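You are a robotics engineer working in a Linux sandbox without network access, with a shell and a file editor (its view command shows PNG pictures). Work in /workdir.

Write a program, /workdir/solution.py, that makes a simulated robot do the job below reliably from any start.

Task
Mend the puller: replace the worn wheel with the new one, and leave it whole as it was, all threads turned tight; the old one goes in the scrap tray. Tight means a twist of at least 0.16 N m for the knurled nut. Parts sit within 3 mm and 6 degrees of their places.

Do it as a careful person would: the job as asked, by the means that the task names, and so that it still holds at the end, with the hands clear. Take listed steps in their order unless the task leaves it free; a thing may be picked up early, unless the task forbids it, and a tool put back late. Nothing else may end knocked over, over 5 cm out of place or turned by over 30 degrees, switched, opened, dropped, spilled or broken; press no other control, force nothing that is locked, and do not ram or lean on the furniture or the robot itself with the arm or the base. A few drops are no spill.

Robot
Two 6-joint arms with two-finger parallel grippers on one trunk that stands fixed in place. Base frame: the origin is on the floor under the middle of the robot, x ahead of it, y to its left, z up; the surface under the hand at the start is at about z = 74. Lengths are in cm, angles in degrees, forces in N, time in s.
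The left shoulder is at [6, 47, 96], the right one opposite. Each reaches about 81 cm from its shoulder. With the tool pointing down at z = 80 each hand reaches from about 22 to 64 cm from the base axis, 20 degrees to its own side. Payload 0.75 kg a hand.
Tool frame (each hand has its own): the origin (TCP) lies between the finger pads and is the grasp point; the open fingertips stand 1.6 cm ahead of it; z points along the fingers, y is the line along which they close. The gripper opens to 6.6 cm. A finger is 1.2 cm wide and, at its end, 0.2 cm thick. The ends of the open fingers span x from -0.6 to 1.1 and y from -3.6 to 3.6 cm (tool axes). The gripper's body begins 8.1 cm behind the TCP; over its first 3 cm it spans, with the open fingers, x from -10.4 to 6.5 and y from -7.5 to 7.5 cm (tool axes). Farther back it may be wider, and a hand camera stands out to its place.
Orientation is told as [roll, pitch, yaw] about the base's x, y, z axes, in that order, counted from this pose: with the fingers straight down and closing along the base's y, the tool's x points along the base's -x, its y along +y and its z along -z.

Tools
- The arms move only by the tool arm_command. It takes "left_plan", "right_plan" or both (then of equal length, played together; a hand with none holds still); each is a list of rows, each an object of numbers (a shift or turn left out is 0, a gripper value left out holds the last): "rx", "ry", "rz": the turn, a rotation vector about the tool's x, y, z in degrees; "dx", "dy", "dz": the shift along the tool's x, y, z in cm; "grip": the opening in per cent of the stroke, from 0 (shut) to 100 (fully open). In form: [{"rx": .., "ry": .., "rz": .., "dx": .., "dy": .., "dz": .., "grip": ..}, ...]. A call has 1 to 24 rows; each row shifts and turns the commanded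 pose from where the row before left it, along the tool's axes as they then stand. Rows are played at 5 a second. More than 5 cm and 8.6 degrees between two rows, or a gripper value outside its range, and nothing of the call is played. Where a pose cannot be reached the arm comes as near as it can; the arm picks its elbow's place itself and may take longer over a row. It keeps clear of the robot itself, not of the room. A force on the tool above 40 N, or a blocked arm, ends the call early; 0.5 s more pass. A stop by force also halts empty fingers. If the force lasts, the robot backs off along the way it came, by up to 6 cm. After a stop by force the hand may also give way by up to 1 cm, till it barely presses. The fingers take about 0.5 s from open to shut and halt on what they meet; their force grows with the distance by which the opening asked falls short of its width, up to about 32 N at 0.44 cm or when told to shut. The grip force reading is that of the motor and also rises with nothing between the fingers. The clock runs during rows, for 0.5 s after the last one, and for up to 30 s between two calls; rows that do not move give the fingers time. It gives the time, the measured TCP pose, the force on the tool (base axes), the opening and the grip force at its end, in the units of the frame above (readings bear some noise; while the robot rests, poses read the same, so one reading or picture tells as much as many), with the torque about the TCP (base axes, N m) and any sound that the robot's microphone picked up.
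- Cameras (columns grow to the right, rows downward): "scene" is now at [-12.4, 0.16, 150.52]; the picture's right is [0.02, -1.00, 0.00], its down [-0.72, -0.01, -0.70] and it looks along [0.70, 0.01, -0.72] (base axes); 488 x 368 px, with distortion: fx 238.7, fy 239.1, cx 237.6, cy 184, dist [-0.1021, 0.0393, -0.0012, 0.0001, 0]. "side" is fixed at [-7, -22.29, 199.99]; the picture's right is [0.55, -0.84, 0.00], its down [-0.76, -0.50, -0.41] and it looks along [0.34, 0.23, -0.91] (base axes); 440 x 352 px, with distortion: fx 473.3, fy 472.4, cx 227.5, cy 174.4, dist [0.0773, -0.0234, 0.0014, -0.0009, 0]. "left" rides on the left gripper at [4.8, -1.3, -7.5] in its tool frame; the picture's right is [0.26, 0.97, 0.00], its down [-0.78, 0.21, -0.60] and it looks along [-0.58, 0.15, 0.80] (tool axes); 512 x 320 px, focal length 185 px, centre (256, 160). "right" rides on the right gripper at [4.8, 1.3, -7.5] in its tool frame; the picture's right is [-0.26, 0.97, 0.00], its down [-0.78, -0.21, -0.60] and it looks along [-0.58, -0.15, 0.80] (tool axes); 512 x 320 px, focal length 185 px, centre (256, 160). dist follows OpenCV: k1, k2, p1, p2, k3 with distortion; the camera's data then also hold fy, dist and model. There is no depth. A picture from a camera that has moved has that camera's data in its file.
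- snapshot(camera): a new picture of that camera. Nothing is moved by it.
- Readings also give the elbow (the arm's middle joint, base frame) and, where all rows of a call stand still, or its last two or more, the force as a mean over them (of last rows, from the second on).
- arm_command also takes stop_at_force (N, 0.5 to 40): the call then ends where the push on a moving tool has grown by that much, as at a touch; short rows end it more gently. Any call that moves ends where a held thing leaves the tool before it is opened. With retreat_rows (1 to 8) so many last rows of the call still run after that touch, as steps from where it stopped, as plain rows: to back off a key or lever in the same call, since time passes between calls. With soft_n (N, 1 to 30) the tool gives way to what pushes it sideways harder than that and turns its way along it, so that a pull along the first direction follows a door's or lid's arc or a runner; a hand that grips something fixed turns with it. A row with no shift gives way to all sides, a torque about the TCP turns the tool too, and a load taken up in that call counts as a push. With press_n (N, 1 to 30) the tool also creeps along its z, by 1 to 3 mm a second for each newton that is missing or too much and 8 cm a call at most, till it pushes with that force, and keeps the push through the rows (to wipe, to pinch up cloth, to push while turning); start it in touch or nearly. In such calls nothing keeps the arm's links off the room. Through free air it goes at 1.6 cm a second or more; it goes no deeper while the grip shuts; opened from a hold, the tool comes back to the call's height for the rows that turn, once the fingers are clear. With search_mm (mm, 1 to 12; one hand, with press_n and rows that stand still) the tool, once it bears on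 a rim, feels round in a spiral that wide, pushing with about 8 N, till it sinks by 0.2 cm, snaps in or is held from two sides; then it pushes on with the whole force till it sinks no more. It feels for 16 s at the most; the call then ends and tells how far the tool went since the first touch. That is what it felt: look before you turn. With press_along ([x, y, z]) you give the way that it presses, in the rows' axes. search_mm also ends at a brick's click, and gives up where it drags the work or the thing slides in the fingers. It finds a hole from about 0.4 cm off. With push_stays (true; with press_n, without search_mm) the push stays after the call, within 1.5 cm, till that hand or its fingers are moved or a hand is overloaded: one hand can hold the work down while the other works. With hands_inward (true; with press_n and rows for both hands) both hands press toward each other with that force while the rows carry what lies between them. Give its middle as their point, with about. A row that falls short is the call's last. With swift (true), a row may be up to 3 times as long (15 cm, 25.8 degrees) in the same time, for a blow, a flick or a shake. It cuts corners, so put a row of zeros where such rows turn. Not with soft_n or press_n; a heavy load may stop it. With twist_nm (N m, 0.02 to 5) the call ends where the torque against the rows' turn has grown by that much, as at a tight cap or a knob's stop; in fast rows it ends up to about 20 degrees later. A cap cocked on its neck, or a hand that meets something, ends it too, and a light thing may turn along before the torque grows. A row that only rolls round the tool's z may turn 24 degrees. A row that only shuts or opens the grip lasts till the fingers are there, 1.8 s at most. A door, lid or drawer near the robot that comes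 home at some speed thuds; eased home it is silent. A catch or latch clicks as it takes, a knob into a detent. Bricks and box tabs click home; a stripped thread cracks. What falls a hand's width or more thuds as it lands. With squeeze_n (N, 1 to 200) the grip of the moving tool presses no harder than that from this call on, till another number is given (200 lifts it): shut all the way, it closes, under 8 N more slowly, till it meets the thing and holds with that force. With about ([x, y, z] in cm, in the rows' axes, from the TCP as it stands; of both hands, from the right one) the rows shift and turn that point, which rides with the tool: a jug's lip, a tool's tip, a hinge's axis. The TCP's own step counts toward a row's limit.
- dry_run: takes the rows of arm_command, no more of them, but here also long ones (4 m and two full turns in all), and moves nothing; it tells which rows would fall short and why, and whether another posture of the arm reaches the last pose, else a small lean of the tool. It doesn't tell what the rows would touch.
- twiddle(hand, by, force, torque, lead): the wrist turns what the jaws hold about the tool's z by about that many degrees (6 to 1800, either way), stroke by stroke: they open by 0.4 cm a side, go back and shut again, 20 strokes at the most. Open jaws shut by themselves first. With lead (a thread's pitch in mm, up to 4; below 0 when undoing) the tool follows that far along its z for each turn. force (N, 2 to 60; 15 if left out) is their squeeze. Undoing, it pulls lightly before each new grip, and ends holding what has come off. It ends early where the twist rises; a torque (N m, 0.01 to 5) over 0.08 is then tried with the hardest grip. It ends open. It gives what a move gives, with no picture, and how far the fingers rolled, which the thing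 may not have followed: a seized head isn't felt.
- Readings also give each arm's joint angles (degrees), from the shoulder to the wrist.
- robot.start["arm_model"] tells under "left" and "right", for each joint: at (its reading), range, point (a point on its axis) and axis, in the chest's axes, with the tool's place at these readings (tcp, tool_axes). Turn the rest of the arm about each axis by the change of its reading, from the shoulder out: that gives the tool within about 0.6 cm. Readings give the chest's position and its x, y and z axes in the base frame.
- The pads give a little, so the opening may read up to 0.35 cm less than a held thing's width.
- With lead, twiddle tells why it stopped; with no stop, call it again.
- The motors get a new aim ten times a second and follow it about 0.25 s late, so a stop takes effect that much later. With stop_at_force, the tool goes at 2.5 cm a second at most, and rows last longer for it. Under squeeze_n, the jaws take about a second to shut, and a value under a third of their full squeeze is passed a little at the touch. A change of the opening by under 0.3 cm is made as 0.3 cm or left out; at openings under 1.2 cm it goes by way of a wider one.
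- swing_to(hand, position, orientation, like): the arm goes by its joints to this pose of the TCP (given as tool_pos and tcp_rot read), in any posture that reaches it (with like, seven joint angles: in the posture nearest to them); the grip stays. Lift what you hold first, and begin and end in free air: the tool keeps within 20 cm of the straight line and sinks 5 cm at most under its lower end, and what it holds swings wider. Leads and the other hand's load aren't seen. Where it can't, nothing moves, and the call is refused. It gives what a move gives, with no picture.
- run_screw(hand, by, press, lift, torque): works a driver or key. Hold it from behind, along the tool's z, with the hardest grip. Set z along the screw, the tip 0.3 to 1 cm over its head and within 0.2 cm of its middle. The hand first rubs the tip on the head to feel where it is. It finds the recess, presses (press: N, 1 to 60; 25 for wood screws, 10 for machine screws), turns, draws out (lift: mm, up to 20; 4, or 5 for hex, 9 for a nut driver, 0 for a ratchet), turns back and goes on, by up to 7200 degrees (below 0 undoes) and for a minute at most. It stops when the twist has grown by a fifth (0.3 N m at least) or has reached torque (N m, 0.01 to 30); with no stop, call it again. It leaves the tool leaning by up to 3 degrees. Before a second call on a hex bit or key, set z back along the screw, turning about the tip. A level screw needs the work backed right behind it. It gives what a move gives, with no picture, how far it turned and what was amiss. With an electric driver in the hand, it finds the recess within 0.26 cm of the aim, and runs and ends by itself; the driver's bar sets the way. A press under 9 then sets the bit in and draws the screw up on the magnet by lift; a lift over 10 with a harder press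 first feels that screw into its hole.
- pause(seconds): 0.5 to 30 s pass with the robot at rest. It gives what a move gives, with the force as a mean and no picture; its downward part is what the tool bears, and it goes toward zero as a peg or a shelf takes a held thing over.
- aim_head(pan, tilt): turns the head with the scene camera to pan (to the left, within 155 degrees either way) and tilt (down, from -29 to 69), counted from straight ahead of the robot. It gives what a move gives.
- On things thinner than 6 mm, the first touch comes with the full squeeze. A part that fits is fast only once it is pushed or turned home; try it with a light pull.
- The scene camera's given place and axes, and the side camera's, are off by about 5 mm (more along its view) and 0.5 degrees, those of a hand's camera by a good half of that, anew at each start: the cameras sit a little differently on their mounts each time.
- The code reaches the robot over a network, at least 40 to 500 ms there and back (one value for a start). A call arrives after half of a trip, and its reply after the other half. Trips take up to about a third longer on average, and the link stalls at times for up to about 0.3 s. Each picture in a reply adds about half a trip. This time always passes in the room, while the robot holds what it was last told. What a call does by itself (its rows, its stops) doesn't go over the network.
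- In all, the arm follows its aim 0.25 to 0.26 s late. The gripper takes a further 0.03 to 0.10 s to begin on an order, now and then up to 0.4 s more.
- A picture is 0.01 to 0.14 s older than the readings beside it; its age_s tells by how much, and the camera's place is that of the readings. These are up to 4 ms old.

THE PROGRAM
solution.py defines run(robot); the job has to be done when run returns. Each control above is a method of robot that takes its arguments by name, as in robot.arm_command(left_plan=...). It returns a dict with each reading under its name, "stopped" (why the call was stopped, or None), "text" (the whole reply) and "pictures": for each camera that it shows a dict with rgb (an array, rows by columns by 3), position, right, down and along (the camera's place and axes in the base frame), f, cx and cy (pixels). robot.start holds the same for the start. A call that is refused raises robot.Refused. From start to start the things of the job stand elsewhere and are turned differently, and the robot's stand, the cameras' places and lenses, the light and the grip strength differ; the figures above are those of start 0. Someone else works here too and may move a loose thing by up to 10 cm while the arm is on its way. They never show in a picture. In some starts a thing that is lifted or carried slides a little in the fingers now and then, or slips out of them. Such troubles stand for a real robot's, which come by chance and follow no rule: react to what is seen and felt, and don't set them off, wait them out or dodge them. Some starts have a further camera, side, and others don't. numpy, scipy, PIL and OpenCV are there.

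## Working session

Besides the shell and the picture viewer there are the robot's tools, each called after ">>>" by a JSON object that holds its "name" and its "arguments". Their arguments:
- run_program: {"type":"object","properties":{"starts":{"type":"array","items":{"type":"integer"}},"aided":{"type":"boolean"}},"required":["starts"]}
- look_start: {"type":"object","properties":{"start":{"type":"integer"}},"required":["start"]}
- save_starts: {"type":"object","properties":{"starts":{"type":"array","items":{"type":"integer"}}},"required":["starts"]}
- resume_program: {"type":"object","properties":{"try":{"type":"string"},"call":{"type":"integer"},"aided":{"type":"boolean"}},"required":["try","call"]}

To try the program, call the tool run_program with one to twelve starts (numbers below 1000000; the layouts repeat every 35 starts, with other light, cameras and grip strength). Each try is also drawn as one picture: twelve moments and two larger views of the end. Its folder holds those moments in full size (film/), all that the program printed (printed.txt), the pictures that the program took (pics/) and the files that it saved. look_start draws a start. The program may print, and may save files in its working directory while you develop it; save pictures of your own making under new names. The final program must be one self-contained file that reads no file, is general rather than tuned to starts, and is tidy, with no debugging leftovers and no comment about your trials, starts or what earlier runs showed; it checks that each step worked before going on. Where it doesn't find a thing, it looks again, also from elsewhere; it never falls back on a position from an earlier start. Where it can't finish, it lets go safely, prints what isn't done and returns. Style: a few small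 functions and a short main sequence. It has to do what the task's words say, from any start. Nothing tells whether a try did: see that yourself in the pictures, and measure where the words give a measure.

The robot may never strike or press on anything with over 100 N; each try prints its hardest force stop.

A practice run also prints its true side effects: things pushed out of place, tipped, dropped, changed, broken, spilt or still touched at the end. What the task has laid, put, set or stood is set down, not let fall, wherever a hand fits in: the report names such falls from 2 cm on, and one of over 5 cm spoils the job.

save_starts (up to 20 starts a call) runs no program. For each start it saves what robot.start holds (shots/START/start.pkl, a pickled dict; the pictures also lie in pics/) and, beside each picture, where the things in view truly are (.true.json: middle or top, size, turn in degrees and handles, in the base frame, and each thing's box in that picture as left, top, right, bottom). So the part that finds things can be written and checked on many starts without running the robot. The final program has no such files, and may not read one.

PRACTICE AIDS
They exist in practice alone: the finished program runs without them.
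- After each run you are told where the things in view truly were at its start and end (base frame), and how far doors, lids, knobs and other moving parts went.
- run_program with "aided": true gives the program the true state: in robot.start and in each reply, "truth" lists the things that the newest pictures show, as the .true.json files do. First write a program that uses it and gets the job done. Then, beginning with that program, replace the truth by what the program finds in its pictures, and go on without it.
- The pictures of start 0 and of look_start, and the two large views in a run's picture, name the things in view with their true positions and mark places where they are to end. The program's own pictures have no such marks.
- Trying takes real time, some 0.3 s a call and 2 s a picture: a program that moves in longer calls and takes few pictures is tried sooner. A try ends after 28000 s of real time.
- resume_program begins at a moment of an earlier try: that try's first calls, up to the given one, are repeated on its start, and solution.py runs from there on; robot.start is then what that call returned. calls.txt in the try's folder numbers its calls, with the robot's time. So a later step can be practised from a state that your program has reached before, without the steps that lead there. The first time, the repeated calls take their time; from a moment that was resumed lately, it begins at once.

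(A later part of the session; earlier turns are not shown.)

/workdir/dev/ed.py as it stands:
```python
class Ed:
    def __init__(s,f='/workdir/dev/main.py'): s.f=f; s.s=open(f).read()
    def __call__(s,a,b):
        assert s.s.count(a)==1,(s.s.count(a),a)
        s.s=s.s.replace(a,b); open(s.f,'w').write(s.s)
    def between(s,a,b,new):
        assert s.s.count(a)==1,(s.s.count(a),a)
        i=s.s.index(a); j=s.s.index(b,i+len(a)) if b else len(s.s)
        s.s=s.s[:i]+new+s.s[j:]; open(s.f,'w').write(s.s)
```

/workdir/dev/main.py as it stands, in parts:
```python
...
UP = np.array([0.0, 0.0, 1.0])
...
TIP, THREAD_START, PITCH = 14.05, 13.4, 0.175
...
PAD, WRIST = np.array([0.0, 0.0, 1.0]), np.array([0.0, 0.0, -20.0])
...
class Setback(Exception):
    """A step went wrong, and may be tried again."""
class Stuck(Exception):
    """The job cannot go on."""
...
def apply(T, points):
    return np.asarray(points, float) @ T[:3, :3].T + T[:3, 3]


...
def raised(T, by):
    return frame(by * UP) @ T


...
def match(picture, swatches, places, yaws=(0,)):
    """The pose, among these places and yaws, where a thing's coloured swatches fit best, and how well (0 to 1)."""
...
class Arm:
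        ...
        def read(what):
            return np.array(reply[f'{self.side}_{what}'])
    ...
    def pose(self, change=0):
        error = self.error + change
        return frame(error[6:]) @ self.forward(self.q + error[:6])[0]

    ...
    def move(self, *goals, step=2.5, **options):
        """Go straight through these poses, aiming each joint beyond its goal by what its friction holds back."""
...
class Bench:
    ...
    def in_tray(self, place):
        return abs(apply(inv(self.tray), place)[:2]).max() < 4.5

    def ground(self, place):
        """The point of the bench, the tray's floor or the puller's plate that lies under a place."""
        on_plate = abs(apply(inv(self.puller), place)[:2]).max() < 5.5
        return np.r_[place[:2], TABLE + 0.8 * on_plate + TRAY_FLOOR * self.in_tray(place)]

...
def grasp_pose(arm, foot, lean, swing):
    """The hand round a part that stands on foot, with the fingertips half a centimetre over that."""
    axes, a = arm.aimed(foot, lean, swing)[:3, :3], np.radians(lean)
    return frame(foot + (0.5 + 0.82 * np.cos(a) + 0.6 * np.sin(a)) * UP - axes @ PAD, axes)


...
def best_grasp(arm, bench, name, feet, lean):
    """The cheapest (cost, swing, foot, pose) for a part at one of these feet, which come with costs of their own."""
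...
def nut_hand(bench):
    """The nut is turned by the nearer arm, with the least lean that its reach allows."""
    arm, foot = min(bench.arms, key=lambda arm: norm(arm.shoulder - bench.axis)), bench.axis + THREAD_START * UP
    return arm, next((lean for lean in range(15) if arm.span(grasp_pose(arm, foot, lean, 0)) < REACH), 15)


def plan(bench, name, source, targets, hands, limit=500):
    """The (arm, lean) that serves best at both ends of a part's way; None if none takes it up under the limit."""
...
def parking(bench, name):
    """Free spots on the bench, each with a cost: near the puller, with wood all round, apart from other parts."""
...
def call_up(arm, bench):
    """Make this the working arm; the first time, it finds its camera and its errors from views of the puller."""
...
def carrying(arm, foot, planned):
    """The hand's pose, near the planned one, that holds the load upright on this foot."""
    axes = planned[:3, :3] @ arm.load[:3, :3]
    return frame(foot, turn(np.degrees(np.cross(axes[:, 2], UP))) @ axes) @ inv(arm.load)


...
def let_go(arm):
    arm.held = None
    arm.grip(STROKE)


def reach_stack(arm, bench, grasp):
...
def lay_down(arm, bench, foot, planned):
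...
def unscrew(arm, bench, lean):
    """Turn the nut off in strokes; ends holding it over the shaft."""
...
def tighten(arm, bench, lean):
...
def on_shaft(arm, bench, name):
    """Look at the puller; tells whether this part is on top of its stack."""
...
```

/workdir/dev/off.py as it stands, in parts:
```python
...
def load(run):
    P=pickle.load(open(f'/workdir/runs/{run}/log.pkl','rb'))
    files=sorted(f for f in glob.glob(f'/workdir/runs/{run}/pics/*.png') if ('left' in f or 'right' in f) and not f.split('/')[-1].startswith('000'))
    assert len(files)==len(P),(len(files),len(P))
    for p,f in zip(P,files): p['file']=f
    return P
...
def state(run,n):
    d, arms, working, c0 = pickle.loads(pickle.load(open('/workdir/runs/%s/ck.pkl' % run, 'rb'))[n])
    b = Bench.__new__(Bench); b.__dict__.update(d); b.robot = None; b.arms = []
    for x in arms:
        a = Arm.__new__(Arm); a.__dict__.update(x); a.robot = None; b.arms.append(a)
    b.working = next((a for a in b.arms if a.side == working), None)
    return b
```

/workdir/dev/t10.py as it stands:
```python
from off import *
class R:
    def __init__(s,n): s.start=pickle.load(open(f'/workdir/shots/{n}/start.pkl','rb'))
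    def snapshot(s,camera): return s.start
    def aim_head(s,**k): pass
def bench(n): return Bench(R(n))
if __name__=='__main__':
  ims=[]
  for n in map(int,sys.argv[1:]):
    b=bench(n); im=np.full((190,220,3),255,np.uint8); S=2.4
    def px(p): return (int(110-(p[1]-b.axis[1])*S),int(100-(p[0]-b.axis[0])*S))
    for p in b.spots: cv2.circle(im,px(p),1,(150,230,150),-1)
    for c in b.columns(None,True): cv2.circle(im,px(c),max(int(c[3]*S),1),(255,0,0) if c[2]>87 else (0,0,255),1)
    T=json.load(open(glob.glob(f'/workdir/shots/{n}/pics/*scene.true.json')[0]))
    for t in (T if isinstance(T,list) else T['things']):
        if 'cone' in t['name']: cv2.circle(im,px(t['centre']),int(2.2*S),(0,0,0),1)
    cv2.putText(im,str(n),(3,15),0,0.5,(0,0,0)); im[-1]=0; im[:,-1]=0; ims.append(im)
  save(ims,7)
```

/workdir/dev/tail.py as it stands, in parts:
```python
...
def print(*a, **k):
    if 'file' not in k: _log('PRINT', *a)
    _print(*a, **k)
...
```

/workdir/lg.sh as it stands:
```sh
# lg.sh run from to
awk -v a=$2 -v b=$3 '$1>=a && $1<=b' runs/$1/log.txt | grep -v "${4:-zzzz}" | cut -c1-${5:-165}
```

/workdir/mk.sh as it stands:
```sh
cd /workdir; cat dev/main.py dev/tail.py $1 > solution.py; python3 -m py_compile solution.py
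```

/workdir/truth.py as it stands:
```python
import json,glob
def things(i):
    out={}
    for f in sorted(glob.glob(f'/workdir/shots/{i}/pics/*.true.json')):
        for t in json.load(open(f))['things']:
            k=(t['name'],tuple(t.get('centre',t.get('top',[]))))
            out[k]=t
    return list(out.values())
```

```bash
cd /workdir; sh lg.sh 028_start10 141 204 "fit_part\|match\|fit9" 150
```

```text
141  245    TRUE worn wheel [11.9 -9.3  0.4] tilt 0 yaw -43.0; scrap tray [ 11.5 -10.    0. ] tilt 0 yaw -45.0
141  245    plan new wheel -> None
141  245    plan new wheel -> (50.92,left,20,90,[40.21 38.95 74.  ],[39.9  38.79 76.42])
141  245 == pick_up left  new wheel 20 90
143  253    l move [ -9.11 -12.83  12.75] miss [ 0.07 -0.23  0.11] 1.2 F [ 0.2 -1.2  2.4] w 6.61
145  254    l move [ -6.88 -11.5    6.17] miss [-0.03  0.15  0.08] 0.2 F [ 0.1 -0.5  2.1] w 6.61
147  256    l move [ -6.47 -10.96   3.82] miss [ 0.08  0.04 -0.04] 0.4 F [ 0.3 -1.4  3.3] w 6.61
148  257    l move [ -6.05 -10.66   2.42] miss [-0.02 -0.13 -0.11] 0.4 F [-0.1 -0.7  2.4] w 6.61
149  259    grip 0 5.4 33.1
150  260    l move [ -6.1  -10.75   5.27] miss [-0.07  0.21 -0.21] 0.5 F [ 1.1 -0.9 -4.4] w 5.40
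150  260 == lay_down left  [40.21 38.95 74.  ] [39.9  38.79 76.42]
151  265    l move [ 5.62 11.8   6.77] miss [-0.23  0.01  0.17] 0.9 F [-0.2  0.4  1. ] w 5.40
152  265    TRUE wheel [ 5.3 12.7  4.7] tilt 1 yaw -92.0
152  265    held est [ 5.76 11.98  4.67] load [0.36 0.   2.29]
153  266    l move [ 5.64 11.78  3.39] miss [ 0.16 -0.07 -0.2 ] 0.3 F [-3.3  0.7  3.5] w 5.40
154  268    l move [ 5.64 11.78  1.94] miss [ 0.09 -0.01  0.3 ] 0.3 F [-6.   1.2 15.2] w 5.40
155  268    !! ['stopped in row 1 (left hand): the force on the tool passed its limit at 40 N (the readings are from after the stop); the commanded po
155  268    grip 100 6.54 0.1
156  270    l move [ 3.67 10.66  8.77] miss [-0.18  0.16 -0.12] 0.1 F [ 3.4 -0.5 -3.6] w 6.57
157  270    TRUE wheel [ 5.7 12.7  0. ] tilt 0 yaw -92.0
157  270    plan new wheel -> (17.27,left,40,15,[34.21 26.95 77.4 ],[34.1  27.58 79.68])
157  270 == pick_up left  new wheel 40 15
158  274    l move [-1.49 11.78 10.71] miss [-0.03  0.1  -0.04] 0.2 F [ 1.7 -0.6  1.7] w 6.57
160  275    l move [ 2.15 11.75  5.34] miss [-0.14 -0.24  0.1 ] 0.4 F [-2.6  0.6  3.6] w 6.57
162  277    !! ['left hand out of reach, approached as far as the arm can: row 3 (row 3: joint 6 at its end (1 is at the shoulder); short by 1.0 cm an
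162  277    l move [ 3.69 11.93  3.43] miss [-0.14 -0.32  1.05] 0.7 F [-3.4  1.7  1.8] w 6.57
162  277 PRINT Setback: the left arm was held up on its way.
162  277 == recover  new wheel
163  278    grip 100 6.57 0.1
164  280    l move [-6.66 11.21 16.76] miss [ 0.25 -0.03 -0.33] 0.6 F [ 3.2 -0.4 -3.2] w 6.57
164  280 == search left  new wheel
165  282    l move [-0.69 13.42 22.54] miss [-0.35  0.1  -0.25] 1.0 F [-3.5  1.3 -2.6] w 6.57
166  282    plan new wheel -> (19.25,left,40,15,[34.21 26.95 77.4 ],[34.1  27.58 79.68])
166  282 == pick_up left  new wheel 40 15
167  285    l move [-1.18 12.11 10.71] miss [ 0.33 -0.07  0.4 ] 0.5 F [ 0.2 -0.4  1.9] w 6.57
169  287    l move [ 2.15 11.7   5.34] miss [ 0.1  -0.06  0.03] 0.5 F [-3.3  0.1  3.1] w 6.57
171  288    !! ['left hand out of reach, approached as far as the arm can: row 1 (row 1: joint 6 at its end (1 is at the shoulder); short by 0.6 cm an
171  288    l move [ 3.7  11.94  3.43] miss [-1.29 -0.28  1.71] 0.3 F [-2.4  2.1  4.1] w 6.57
171  288 PRINT Setback: the left arm was held up on its way.
171  288 == recover  new wheel
172  289    grip 100 6.57 0.1
173  291    l move [-7.81 11.43 17.44] miss [ 0.19 -0.09 -0.23] 0.6 F [ 2.  -0.9 -4.5] w 6.57
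173  291 == search left  new wheel
174  294    l move [-0.68 13.42 22.54] miss [-0.13  0.24 -0.36] 0.9 F [-3.4  1.1 -1. ] w 6.57
175  294    plan new wheel -> None
175  294    plan new wheel -> (77.47,left,40,15,[38.71 37.45 74.  ],[38.09 37.63 76.28])
175  294 == pick_up left  new wheel 40 15
176  297    l move [-1.15 12.11 10.71] miss [ 0.   -0.16  0.07] 0.3 F [ 1.  -1.4  3.1] w 6.57
178  298    l move [ 2.12 11.73  5.34] miss [ 0.25 -0.03  0.38] 0.5 F [-2.6  0.7  2.3] w 6.57
179  298    TRUE toothed pulley [-6.   19.1  -0.05] tilt 0 yaw -22.0
180  299    !! ['left hand out of reach, approached as far as the arm can: row 2 (row 2: joint 6 at its end (1 is at the shoulder); short by 1.0 cm an
180  299    l move [ 3.68 11.93  3.43] miss [-0.99 -0.14  1.56] 0.4 F [-3.2  0.4  3.7] w 6.57
180  299 PRINT Setback: the left arm was held up on its way.
180  299 == recover  new wheel
181  300    grip 100 6.57 0.0
182  303    l move [-7.52 11.46 17.29] miss [ 0.32  0.05 -0.31] 0.7 F [ 1.8 -0.3 -4.1] w 6.57
182  303 == search left  new wheel
183  305    l move [-0.7  13.42 22.54] miss [-0.3  -0.13 -0.36] 0.9 F [-2.7  1.2 -1.5] w 6.57
184  305    plan new wheel -> None
184  305    plan new wheel -> (98.24,left,30,45,[38.71 37.45 74.  ],[38.23 37.59 76.38])
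184  305 == pick_up left  new wheel 30 45
185  309    l move [ 1.51  9.2  11.9 ] miss [ 0.44 -0.01  0.46] 0.5 F [-0.7 -0.9  2.6] w 6.57
187  310    l move [ 4.18 10.69  5.84] miss [-0.    0.17  0.07] 0.5 F [-3.7  1.6  3. ] w 6.57
189  312    l move [ 4.88 11.25  3.67] miss [-0.08 -0.06 -0.09] 0.1 F [-3.6  1.3  2.6] w 6.57
190  313    l move [ 5.52 11.64  2.38] miss [-0.09  0.13 -0.09] 0.2 F [-3.1  1.2  3.5] w 6.57
191  314    grip 0 5.4 32.9
192  316    l move [ 5.49 11.7   5.26] miss [-0.09  0.18  0.01] 0.7 F [ 3.4 -1.4 -4.2] w 5.40
192  316 == lay_down left  [38.71 37.45 74.  ] [38.23 37.59 76.38]
194  327    l move [ 4.02 10.64  6.76] miss [-0.02  0.29  0.04] 0.1 F [ 1.5 -0.9  2.4] w 5.40
195  327    TRUE wheel [ 4.1 11.6  4.4] tilt 1 yaw -140.0
195  327    held est [ 4.48 10.78  4.54] load [0.7  0.   2.21]
196  328    l move [ 4.06 10.62  3.38] miss [ 0.08 -0.52  0.12] 0.2 F [-3.6  0.7  2.9] w 5.40
197  330    l move [ 4.06 10.62  1.93] miss [ 0.2  -0.3   0.54] 1.1 F [-16.9   1.2  34.4] w 5.40
198  331    !! ['stopped in row 1 (left hand): the force on the tool passed its limit at 40 N (the readings are from after the stop); the commanded po
198  331    grip 100 6.5 2.9
199  332    l move [ 0.72 11.35  8.32] miss [-0.2   0.27 -0.15] 0.3 F [ 3.4 -1.8 -5.5] w 6.23
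200  332    TRUE wheel [ 4.4 11.   0. ] tilt 0 yaw -140.0
200  332    plan new wheel -> (16.89,left,40,-15,[34.21 26.95 77.4 ],[34.1  27.58 79.68])
200  332 == pick_up left  new wheel 40 -15
201  336    l move [-1.63 14.23 10.71] miss [ 0.3  -0.32 -0.15] 0.6 F [0.2 1.  2.1] w 6.23
203  338    l move [ 0.91 12.33  5.34] miss [-0.07  0.01  0.23] 0.3 F [-2.8  0.   3.1] w 6.23
```

```bash
cd /workdir; python3 -c "
import pickle
s=pickle.load(open('shots/10/start.pkl','rb'))
m=s['arm_model']['left']
for k in m: print(k,m[k])
print(s['left_joint angles'])
"; sed -n 150,185p runs/028_start10/calls.txt | cut -c1-200 | head -20; cat dev/t14.py; cat dev/off.py
```

```text
at [17.88, -22.92, 0.0, 108.05, 0.1, 95.53, 17.75]
range [[-175.0, 175.0], [-104.0, 70.0], [0.0, 0.0], [2.0, 178.0], [-175.0, 175.0], [-105.0, 126.0], [-175.0, 175.0]]
point [[6.0, 47.0, -4.8], [6.0, 47.0, 0.0], [6.0, 47.0, 0.0], [0.1, 48.9, 29.95], [19.07, 42.78, 31.65], [28.55, 39.73, 32.5], [28.43, 39.74, 22.02]]
axis [[0.0, 0.0, -1.0], [0.307, 0.9517, 0.0], [0.0, 0.0, 0.0], [0.307, 0.9517, 0.0], [-0.9483, 0.3059, -0.0849], [0.3072, 0.9517, -0.0018], [0.0115, -0.0018, 0.9999]]
slides [False, False, False, False, False, False, False]
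tcp [28.33, 39.76, 12.52]
tool_axes [[-0.9999, 0.0015, 0.0107], [0.0016, 1.0, 0.0018], [-0.0107, 0.0018, -0.9999]]
[17.9, -22.9, 0.0, 108.0, 0.1, 95.5, 17.8]
150 260.1 s arm_command
151 264.6 s arm_command
152 264.6 s snapshot
153 266.1 s arm_command
154 267.5 s arm_command
155 268.4 s arm_command
156 270.2 s arm_command
157 270.3 s snapshot
158 273.8 s arm_command
159 273.9 s snapshot
160 275.4 s arm_command
161 275.4 s snapshot
162 276.7 s arm_command
163 277.8 s arm_command
164 279.9 s arm_command
165 282.3 s arm_command
166 282.4 s snapshot
167 285.4 s arm_command
168 285.5 s snapshot
169 286.9 s arm_command
# plan the whole job on the saved starts; true clearance of cones
from t10 import *
import truth, time
for n in map(int,sys.argv[1:]):
    b=bench(n); T=truth.things(n); off=np.r_[[t for t in T if t['name']=='knurled nut'][0]['centre'][:2],74]-b.axis
    TC=np.array([(t['centre'][0]-off[0],t['centre'][1]-off[1],90.8,2.3) for t in T if 'cone' in t['name']]+[(0,0,0,0)])
    def clear(pose):
        g=[]
        for k in (0,4,8,11):
            balls=apply(backed(pose,k),HAND[:,:3]); keep=HAND[:,2]>-12; keep[-1]=True
            g.append((np.hypot(np.maximum(norm(balls[:,None,:2]-TC[:,:2],axis=2)-TC[:,3],0),np.maximum(balls[:,None,2]-TC[:,2],0))-HAND[:,3:])[keep].min())
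        return min(g)
    ALL=[(a,l) for a in b.arms for l in (0,10,20,30,40)]; out=[]; t0=time.time(); cl=[]
    for name in b.stack[::-1]:
        tg=[(b.ground(b.tray[:3,3]),0)] if name=='worn wheel' else parking(b,name)
        h=plan(b,name,b.seat(len(b.stack)-1),tg,[nut_hand(b)] if name=='nut' else ALL)
        if h is None: out.append(name+':NONE'); b.stack.pop(); continue
        cl+=[clear(h.end),clear(grasp_pose(h.arm,b.seat(len(b.stack)-1),h.lean,h.swing))]
        b.stack.pop(); b.loose[name]=h.foot; b.working=h.arm; out.append('%s:%s%d/%d(%.0f)'%(name[:3],h.arm.side[0],h.lean,h.swing,h.cost))
    for name in ['new wheel','sleeve','wheel','pulley','nut']:
        h=plan(b,name,b.loose[name],[(b.seat(len(b.stack)),0)],[nut_hand(b)] if name=='nut' else ALL)
        if h is None: out.append(name+':NONE'); b.stack.append(name); continue
        cl+=[clear(h.end),clear(grasp_pose(h.arm,b.loose[name],h.lean,h.swing))]
        b.stack.append(name); del b.loose[name]; b.working=h.arm; out.append('%s:%s%d/%d(%.0f)'%(name[:3],h.arm.side[0],h.lean,h.swing,h.cost))
    print(n,'%.0fs'%(time.time()-t0),'clear %.1f'%min(cl),*out,flush=True)
import sys, pickle, glob, json, numpy as np, cv2
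sys.path.insert(0,'/workdir'); sys.path.insert(0,'/workdir/dev')
from PIL import Image
import main as M
from main import *
np.set_printoptions(precision=2, suppress=True, linewidth=200)
def load(run):
    P=pickle.load(open(f'/workdir/runs/{run}/log.pkl','rb'))
    files=sorted(f for f in glob.glob(f'/workdir/runs/{run}/pics/*.png') if ('left' in f or 'right' in f) and not f.split('/')[-1].startswith('000'))
    assert len(files)==len(P),(len(files),len(P))
    for p,f in zip(P,files): p['file']=f
    return P
def pic(p):
    d=dict(p['data']); d['rgb']=np.array(Image.open(p['file']).convert('RGB')); q=Picture(d); q.pose=p['pose']@p['mount']; return q
def draw(q,items,s=2):
    im=cv2.resize(q.rgb.astype(np.uint8),None,fx=s,fy=s,interpolation=cv2.INTER_CUBIC)
    for T,model,col in items:
        C=inv(q.pose)@T; e=model(inv(C)[:3,3]); uv=q.project(apply(C,e[:,:3]))
        for u in uv: cv2.circle(im,tuple(int(x) for x in np.clip((u+0.5)*s,-9999,9999)),1,col,-1)
    return im
def save(ims,cols=2,f='/workdir/v/a.png'):
    while len(ims)%cols: ims.append(ims[0]*0)
    Image.fromarray(np.vstack([np.hstack(ims[i:i+cols]) for i in range(0,len(ims),cols)])).save(f)
def state(run,n):
    d, arms, working, c0 = pickle.loads(pickle.load(open('/workdir/runs/%s/ck.pkl' % run, 'rb'))[n])
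    b = Bench.__new__(Bench); b.__dict__.update(d); b.robot = None; b.arms = []
    for x in arms:
        a = Arm.__new__(Arm); a.__dict__.update(x); a.robot = None; b.arms.append(a)
    b.working = next((a for a in b.arms if a.side == working), None)
    return b
```

```bash
cd /workdir/dev; cat > t15.py <<'EOF'
from off import *
def ang(arm,pose):
    wrist = apply(pose, WRIST) - arm.shoulder
    pitch = np.arcsin(wrist[2] / norm(wrist)) - np.arccos(norm(wrist) / 60.6)
    forearm = np.r_[np.cos(pitch) * wrist[:2] / norm(wrist[:2]), np.sin(pitch)]
    h=np.cross(forearm,pose[:3,2]); bend=np.degrees(np.arccos(forearm@pose[:3,2]))
    return bend,np.degrees(np.arccos(h@pose[:3,1]/norm(h)))
for n in (20,100,120,135,145,149,154,158,160,162,171,187,191,197,201,203,206,215):
    b=state('028_start10',n); a=b.working
    print(n,a.q,np.array(ang(a,a.pose())))
EOF
python3 t15.py
```

```text
20 [ 35.48   4.03 119.07   0.29  53.66 139.9 ] [ 57.88 134.18]
100 [ 59.25  34.77  94.27 -40.13  34.97  83.53] [37.42 74.98]
120 [ 30.59  42.1   91.43 -44.07  31.03  88.11] [34.56 78.35]
135 [ 25.05  33.4   96.92  42.12  44.97 -94.59] [49.43 96.29]
145 [ 66.33  24.45 112.64 -24.29  48.88 127.11] [ 51.67 119.46]
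149 [ 64.84  30.15 113.31 -27.33  42.83 129.41] [ 45.72 121.49]
154 [ 21.09  20.78 134.1  -51.67  17.86 103.68] [21.49 89.37]
158 [  33.32   -7.92  161.69 -108.39   23.43  145.58] [ 21.82 131.63]
160 [  26.66   13.25  156.18 -142.38   30.65  175.66] [ 27.02 164.99]
162 [  25.11   17.08  152.99 -142.85   31.17  174.91] [ 27.67 164.44]
171 [  26.01   14.38  155.36 -142.61   30.79  175.76] [ 27.18 165.12]
187 [ 30.84  14.08 138.78 -65.52  28.3  129.66] [ 30.5  117.42]
191 [ 27.9   22.68 137.46 -82.4   25.22 144.49] [ 26.63 130.21]
197 [ 15.27  19.24 148.11   1.12 -20.86   4.79] [ 14.45 178.32]
201 [  -5.74   -8.4   162.67  113.31   22.9  -138.06] [ 22.15 131.55]
203 [   0.66   12.15  159.02  146.42   32.12 -168.93] [ 28.29 165.78]
206 [   5.5    23.72  153.12  155.94   36.99 -173.6 ] [ 32.59 172.84]
215 [  12.89   -4.49  138.18   60.33   42.07 -105.41] [ 45.16 106.96]
```

```bash
cd /workdir; python3 - <<'EOF'
import sys; sys.path.insert(0,'/workdir/dev')
from ed import Ed
e=Ed()
e('''    if name == 'new wheel':
        cost += np.maximum(35 - bench.spots[:, 0], 0) ** 2
''','')
e('''    """A cost for a pose that stretches the arm, straightens its wrist, is near an obstacle or has failed before."""''',
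'''    """A cost for a pose that stretches the arm, strains its wrist, is near an obstacle or has failed before."""''')
e('''    bend = np.degrees(np.arccos(forearm @ pose[:3, 2]))
''','''    hinge = np.cross(forearm, pose[:3, 2])
    bend, roll = np.degrees(np.arccos([forearm @ pose[:3, 2], hinge @ pose[:3, 1] / (norm(hinge) + 1e-9)]))
    posture = 0.4 * max(span - 56, 0) ** 2 + 0.03 * max(35 - bend, 0) ** 2 + 0.03 * max(roll - 125, 0) ** 2
''')
e('''    return 0.4 * max(span - 56, 0) ** 2 + 0.03 * max(35 - bend, 0) ** 2 + crowding + 3 * failures ** 3''',
'''    return posture + crowding + 3 * failures ** 3''')
e('''    arm.move(carrying(arm, foot - 0.25 * UP, planned), step=0.5)
    reached = (arm.pose() @ arm.load)[:3, 3]
''','''    arm.move(carrying(arm, foot - 0.15 * UP, planned), step=0.5)
    reached = (arm.pose() @ arm.load)[:3, 3]
''')
e('''    bench.loose[name] = bench.ground(reached)
    let_go(arm)
''','''    if arm.force[2] > 10:
        arm.move(raised(arm.pose(), 0.2))
    bench.loose[name] = bench.ground(reached)
    let_go(arm)
''')
e.between('def fetch(bench','def on_shaft(arm','''def hands_for(bench, name):
    """The (arm, lean) with which a part can be handled at the shaft; with no name, all of them."""
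    return [nut_hand(bench)] if name == 'nut' else [(arm, lean) for arm in bench.arms for lean in range(0, 41, 10)]


def fetch(bench, name, targets, hands, limit=500):
    """Get a part into a hand, from wherever it is; gives the plan for its way on, or None if there is none."""
    if bench.working and bench.working.held:
        return plan(bench, name, None, targets, [(bench.working, bench.working.lean)])
    stacked = name in bench.stack
    how = plan(bench, name, bench.seat(len(bench.stack) - 1) if stacked else bench.loose[name], targets, hands, limit)
    if how:
        call_up(how.arm, bench)
        how.arm.lean = how.lean
        if stacked and name == 'nut':
            unscrew(how.arm, bench, how.lean)
        else:
            (take_off if stacked else pick_up)(how.arm, bench, name, how.lean, how.swing)
    return how


def set_aside(bench, name, spots, hands):
    how = fetch(bench, name, spots, hands)
    if how is None:
        raise Stuck(f'the {name} or a place for it is out of reach')
    lay_down(how.arm, bench, how.foot, how.end)


def remove(bench, name):
    """Take a part off the stack: the worn wheel goes in the tray, any other on a free spot of the bench."""
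    if name == 'worn wheel' and not (name in bench.loose and bench.in_tray(bench.loose[name])):
        set_aside(bench, name, [(bench.ground(bench.tray[:3, 3]), 0)], hands_for(bench, name))
    elif name not in bench.loose:
        set_aside(bench, name, parking(bench, name), hands_for(bench, name))


def shift(bench, name, seat):
    """Move a part that lies awkwardly to a spot from where a hand can bring it to its seat."""
    how = plan(bench, name, None, seat, hands_for(bench, name))
    if how is None:
        raise Stuck(f'the place of the {name} is out of reach')
    spots = [(spot, cost + best_grasp(how.arm, bench, name, [(spot, 0)], how.lean)[0])
             for spot, cost in parking(bench, name)]
    set_aside(bench, name, spots, hands_for(bench, None))


def install(bench, name):
    """Put a part on the stack; the nut is turned tight."""
    arm, lean = nut_hand(bench)
    if name not in bench.stack:
        seat = [(bench.seat(len(bench.stack)), 0)]
        how = fetch(bench, name, seat, hands_for(bench, name), 18)
        if how is None:
            shift(bench, name, seat)
            how = fetch(bench, name, seat, hands_for(bench, name))
        if how is None:
            raise Setback(f'the {name} cannot be brought to the shaft from where it lies')
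        (start_nut if name == 'nut' else put_on)(how.arm, bench, how.end)
    elif name == 'nut':
        call_up(arm, bench)
        reach_stack(arm, bench, grasp_pose(arm, bench.axis + THREAD_START * UP, lean, 0))
    if name == 'nut':
        tighten(arm, bench, lean)


''')
e('''            set_aside(bench, arm.held)
''','''            set_aside(bench, arm.held, parking(bench, arm.held), [])
''')
EOF
cd dev; python3 - <<'EOF'
s=open('t14.py').read()
s=s.replace("""        h=plan(b,name,b.loose[name],[(b.seat(len(b.stack)),0)],[nut_hand(b)] if name=='nut' else ALL)
""","""        seat=[(b.seat(len(b.stack)),0)]
        h=plan(b,name,b.loose[name],seat,hands_for(b,name),18)
        if h is None:
            g=plan(b,name,None,seat,hands_for(b,name))
            spots=[(spot, cost + best_grasp(g.arm, b, name, [(spot, 0)], g.lean)[0]) for spot, cost in parking(b, name)]
            h=plan(b,name,b.loose[name],spots,ALL); b.loose[name]=h.foot; out.append('SHIFT:%s%d/%d(%.0f)%s'%(h.arm.side[0],h.lean,h.swing,h.cost,h.foot[:2]))
            h=plan(b,name,b.loose[name],seat,hands_for(b,name))
""")
open('t14.py','w').write(s)
EOF
cd /workdir; nproc; for g in "0 1 2 3 4 5 6 7 8" "9 10 11 12 13 14 15 16 17" "18 19 20 21 22 23 24 25 26" "27 28 29 30 31 32 33 34"; do PYTHONPATH=dev:. OMP_NUM_THREADS=1 python3 dev/t14.py $g > /tmp/o_${g%% *}.txt & done; wait; cat /tmp/o_0.txt /tmp/o_9.txt /tmp/o_18.txt /tmp/o_27.txt | awk '{m=0; for(i=5;i<=NF;i++){ if (match($i,/\([0-9]+\)/)){v=substr($i,RSTART+1,RLENGTH-2)+0; if(v>m)m=v} if ($i~/NONE|SHIFT/) m=99}; if (m>14) print; else printf "%s:%s ", $1,$4}'
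```

```text
2Traceback (most recent call last):
  File "/workdir/dev/t14.py", line 2, in <module>
    from t10 import *
  File "/workdir/dev/t10.py", line 1, in <module>
    from off import *
  File "/workdir/dev/off.py", line 1, in <module>
    import sys, pickle, glob, json, numpy as np, cv2
Traceback (most recent call last):
ModuleNotFoundError: No module named 'cv2'
  File "/workdir/dev/t14.py", line 2, in <module>
    from t10 import *
  File "/workdir/dev/t10.py", line 1, in <module>
    from off import *
  File "/workdir/dev/off.py", line 1, in <module>
    import sys, pickle, glob, json, numpy as np, cv2
ModuleNotFoundError: No module named 'cv2'
Traceback (most recent call last):
  File "/workdir/dev/t14.py", line 2, in <module>
    from t10 import *
  File "/workdir/dev/t10.py", line 1, in <module>
    from off import *
  File "/workdir/dev/off.py", line 1, in <module>
    import sys, pickle, glob, json, numpy as np, cv2
ModuleNotFoundError: No module named 'cv2'
Traceback (most recent call last):
  File "/workdir/dev/t14.py", line 2, in <module>
    from t10 import *
  File "/workdir/dev/t10.py", line 1, in <module>
    from off import *
  File "/workdir/dev/off.py", line 1, in <module>
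    import sys, pickle, glob, json, numpy as np, cv2
ModuleNotFoundError: No module named 'cv2'
```

```bash
cd /workdir; cat > plans.sh <<'EOF'
cd /workdir
OMP_NUM_THREADS=1 python3 dev/t14.py $(seq 0 17) > /tmp/o_0.txt & OMP_NUM_THREADS=1 python3 dev/t14.py $(seq 18 34) > /tmp/o_1.txt; wait
cat /tmp/o_0.txt /tmp/o_1.txt | awk '{m=0; for(i=5;i<=NF;i++){ if (match($i,/\([0-9]+\)/)){v=substr($i,RSTART+1,RLENGTH-2)+0; if(v>m)m=v} if ($i~/NONE|SHIFT/) m=99}; if (m>14) print "\n" $0; else printf "%s:%s ", $1,$4}'
EOF
sh plans.sh
```

```text
0:4.0 1:3.9 2:4.1 3:4.1 4:3.7 5:4.8 6:5.6 7:4.2 8:3.9 9:4.0 
10 2s clear 81.0 nut:l0/0(7) pul:l0/0(6) whe:l30/-45(11) sle:l30/-45(12) wor:l30/-60(10) SHIFT:l10/60(48)[28.2  35.95] new:l30/-75(25) sle:l30/45(5) whe:l30/45(4) pul:l0/-15(2) nut:l0/0(0)
11:4.2 12:6.2 13:6.1 14:3.8 15:3.9 16:6.9 17:3.9 18:4.7 19:7.3 20:6.5 21:3.7 22:4.2 23:4.2 24:6.3 25:7.2 26:4.0 27:6.7 28:7.6 29:3.4 30:4.7 31:3.5 32:4.6 33:4.0 34:4.1 
```

```bash
cd /workdir; sh mk.sh
```

```text
(no output)
```

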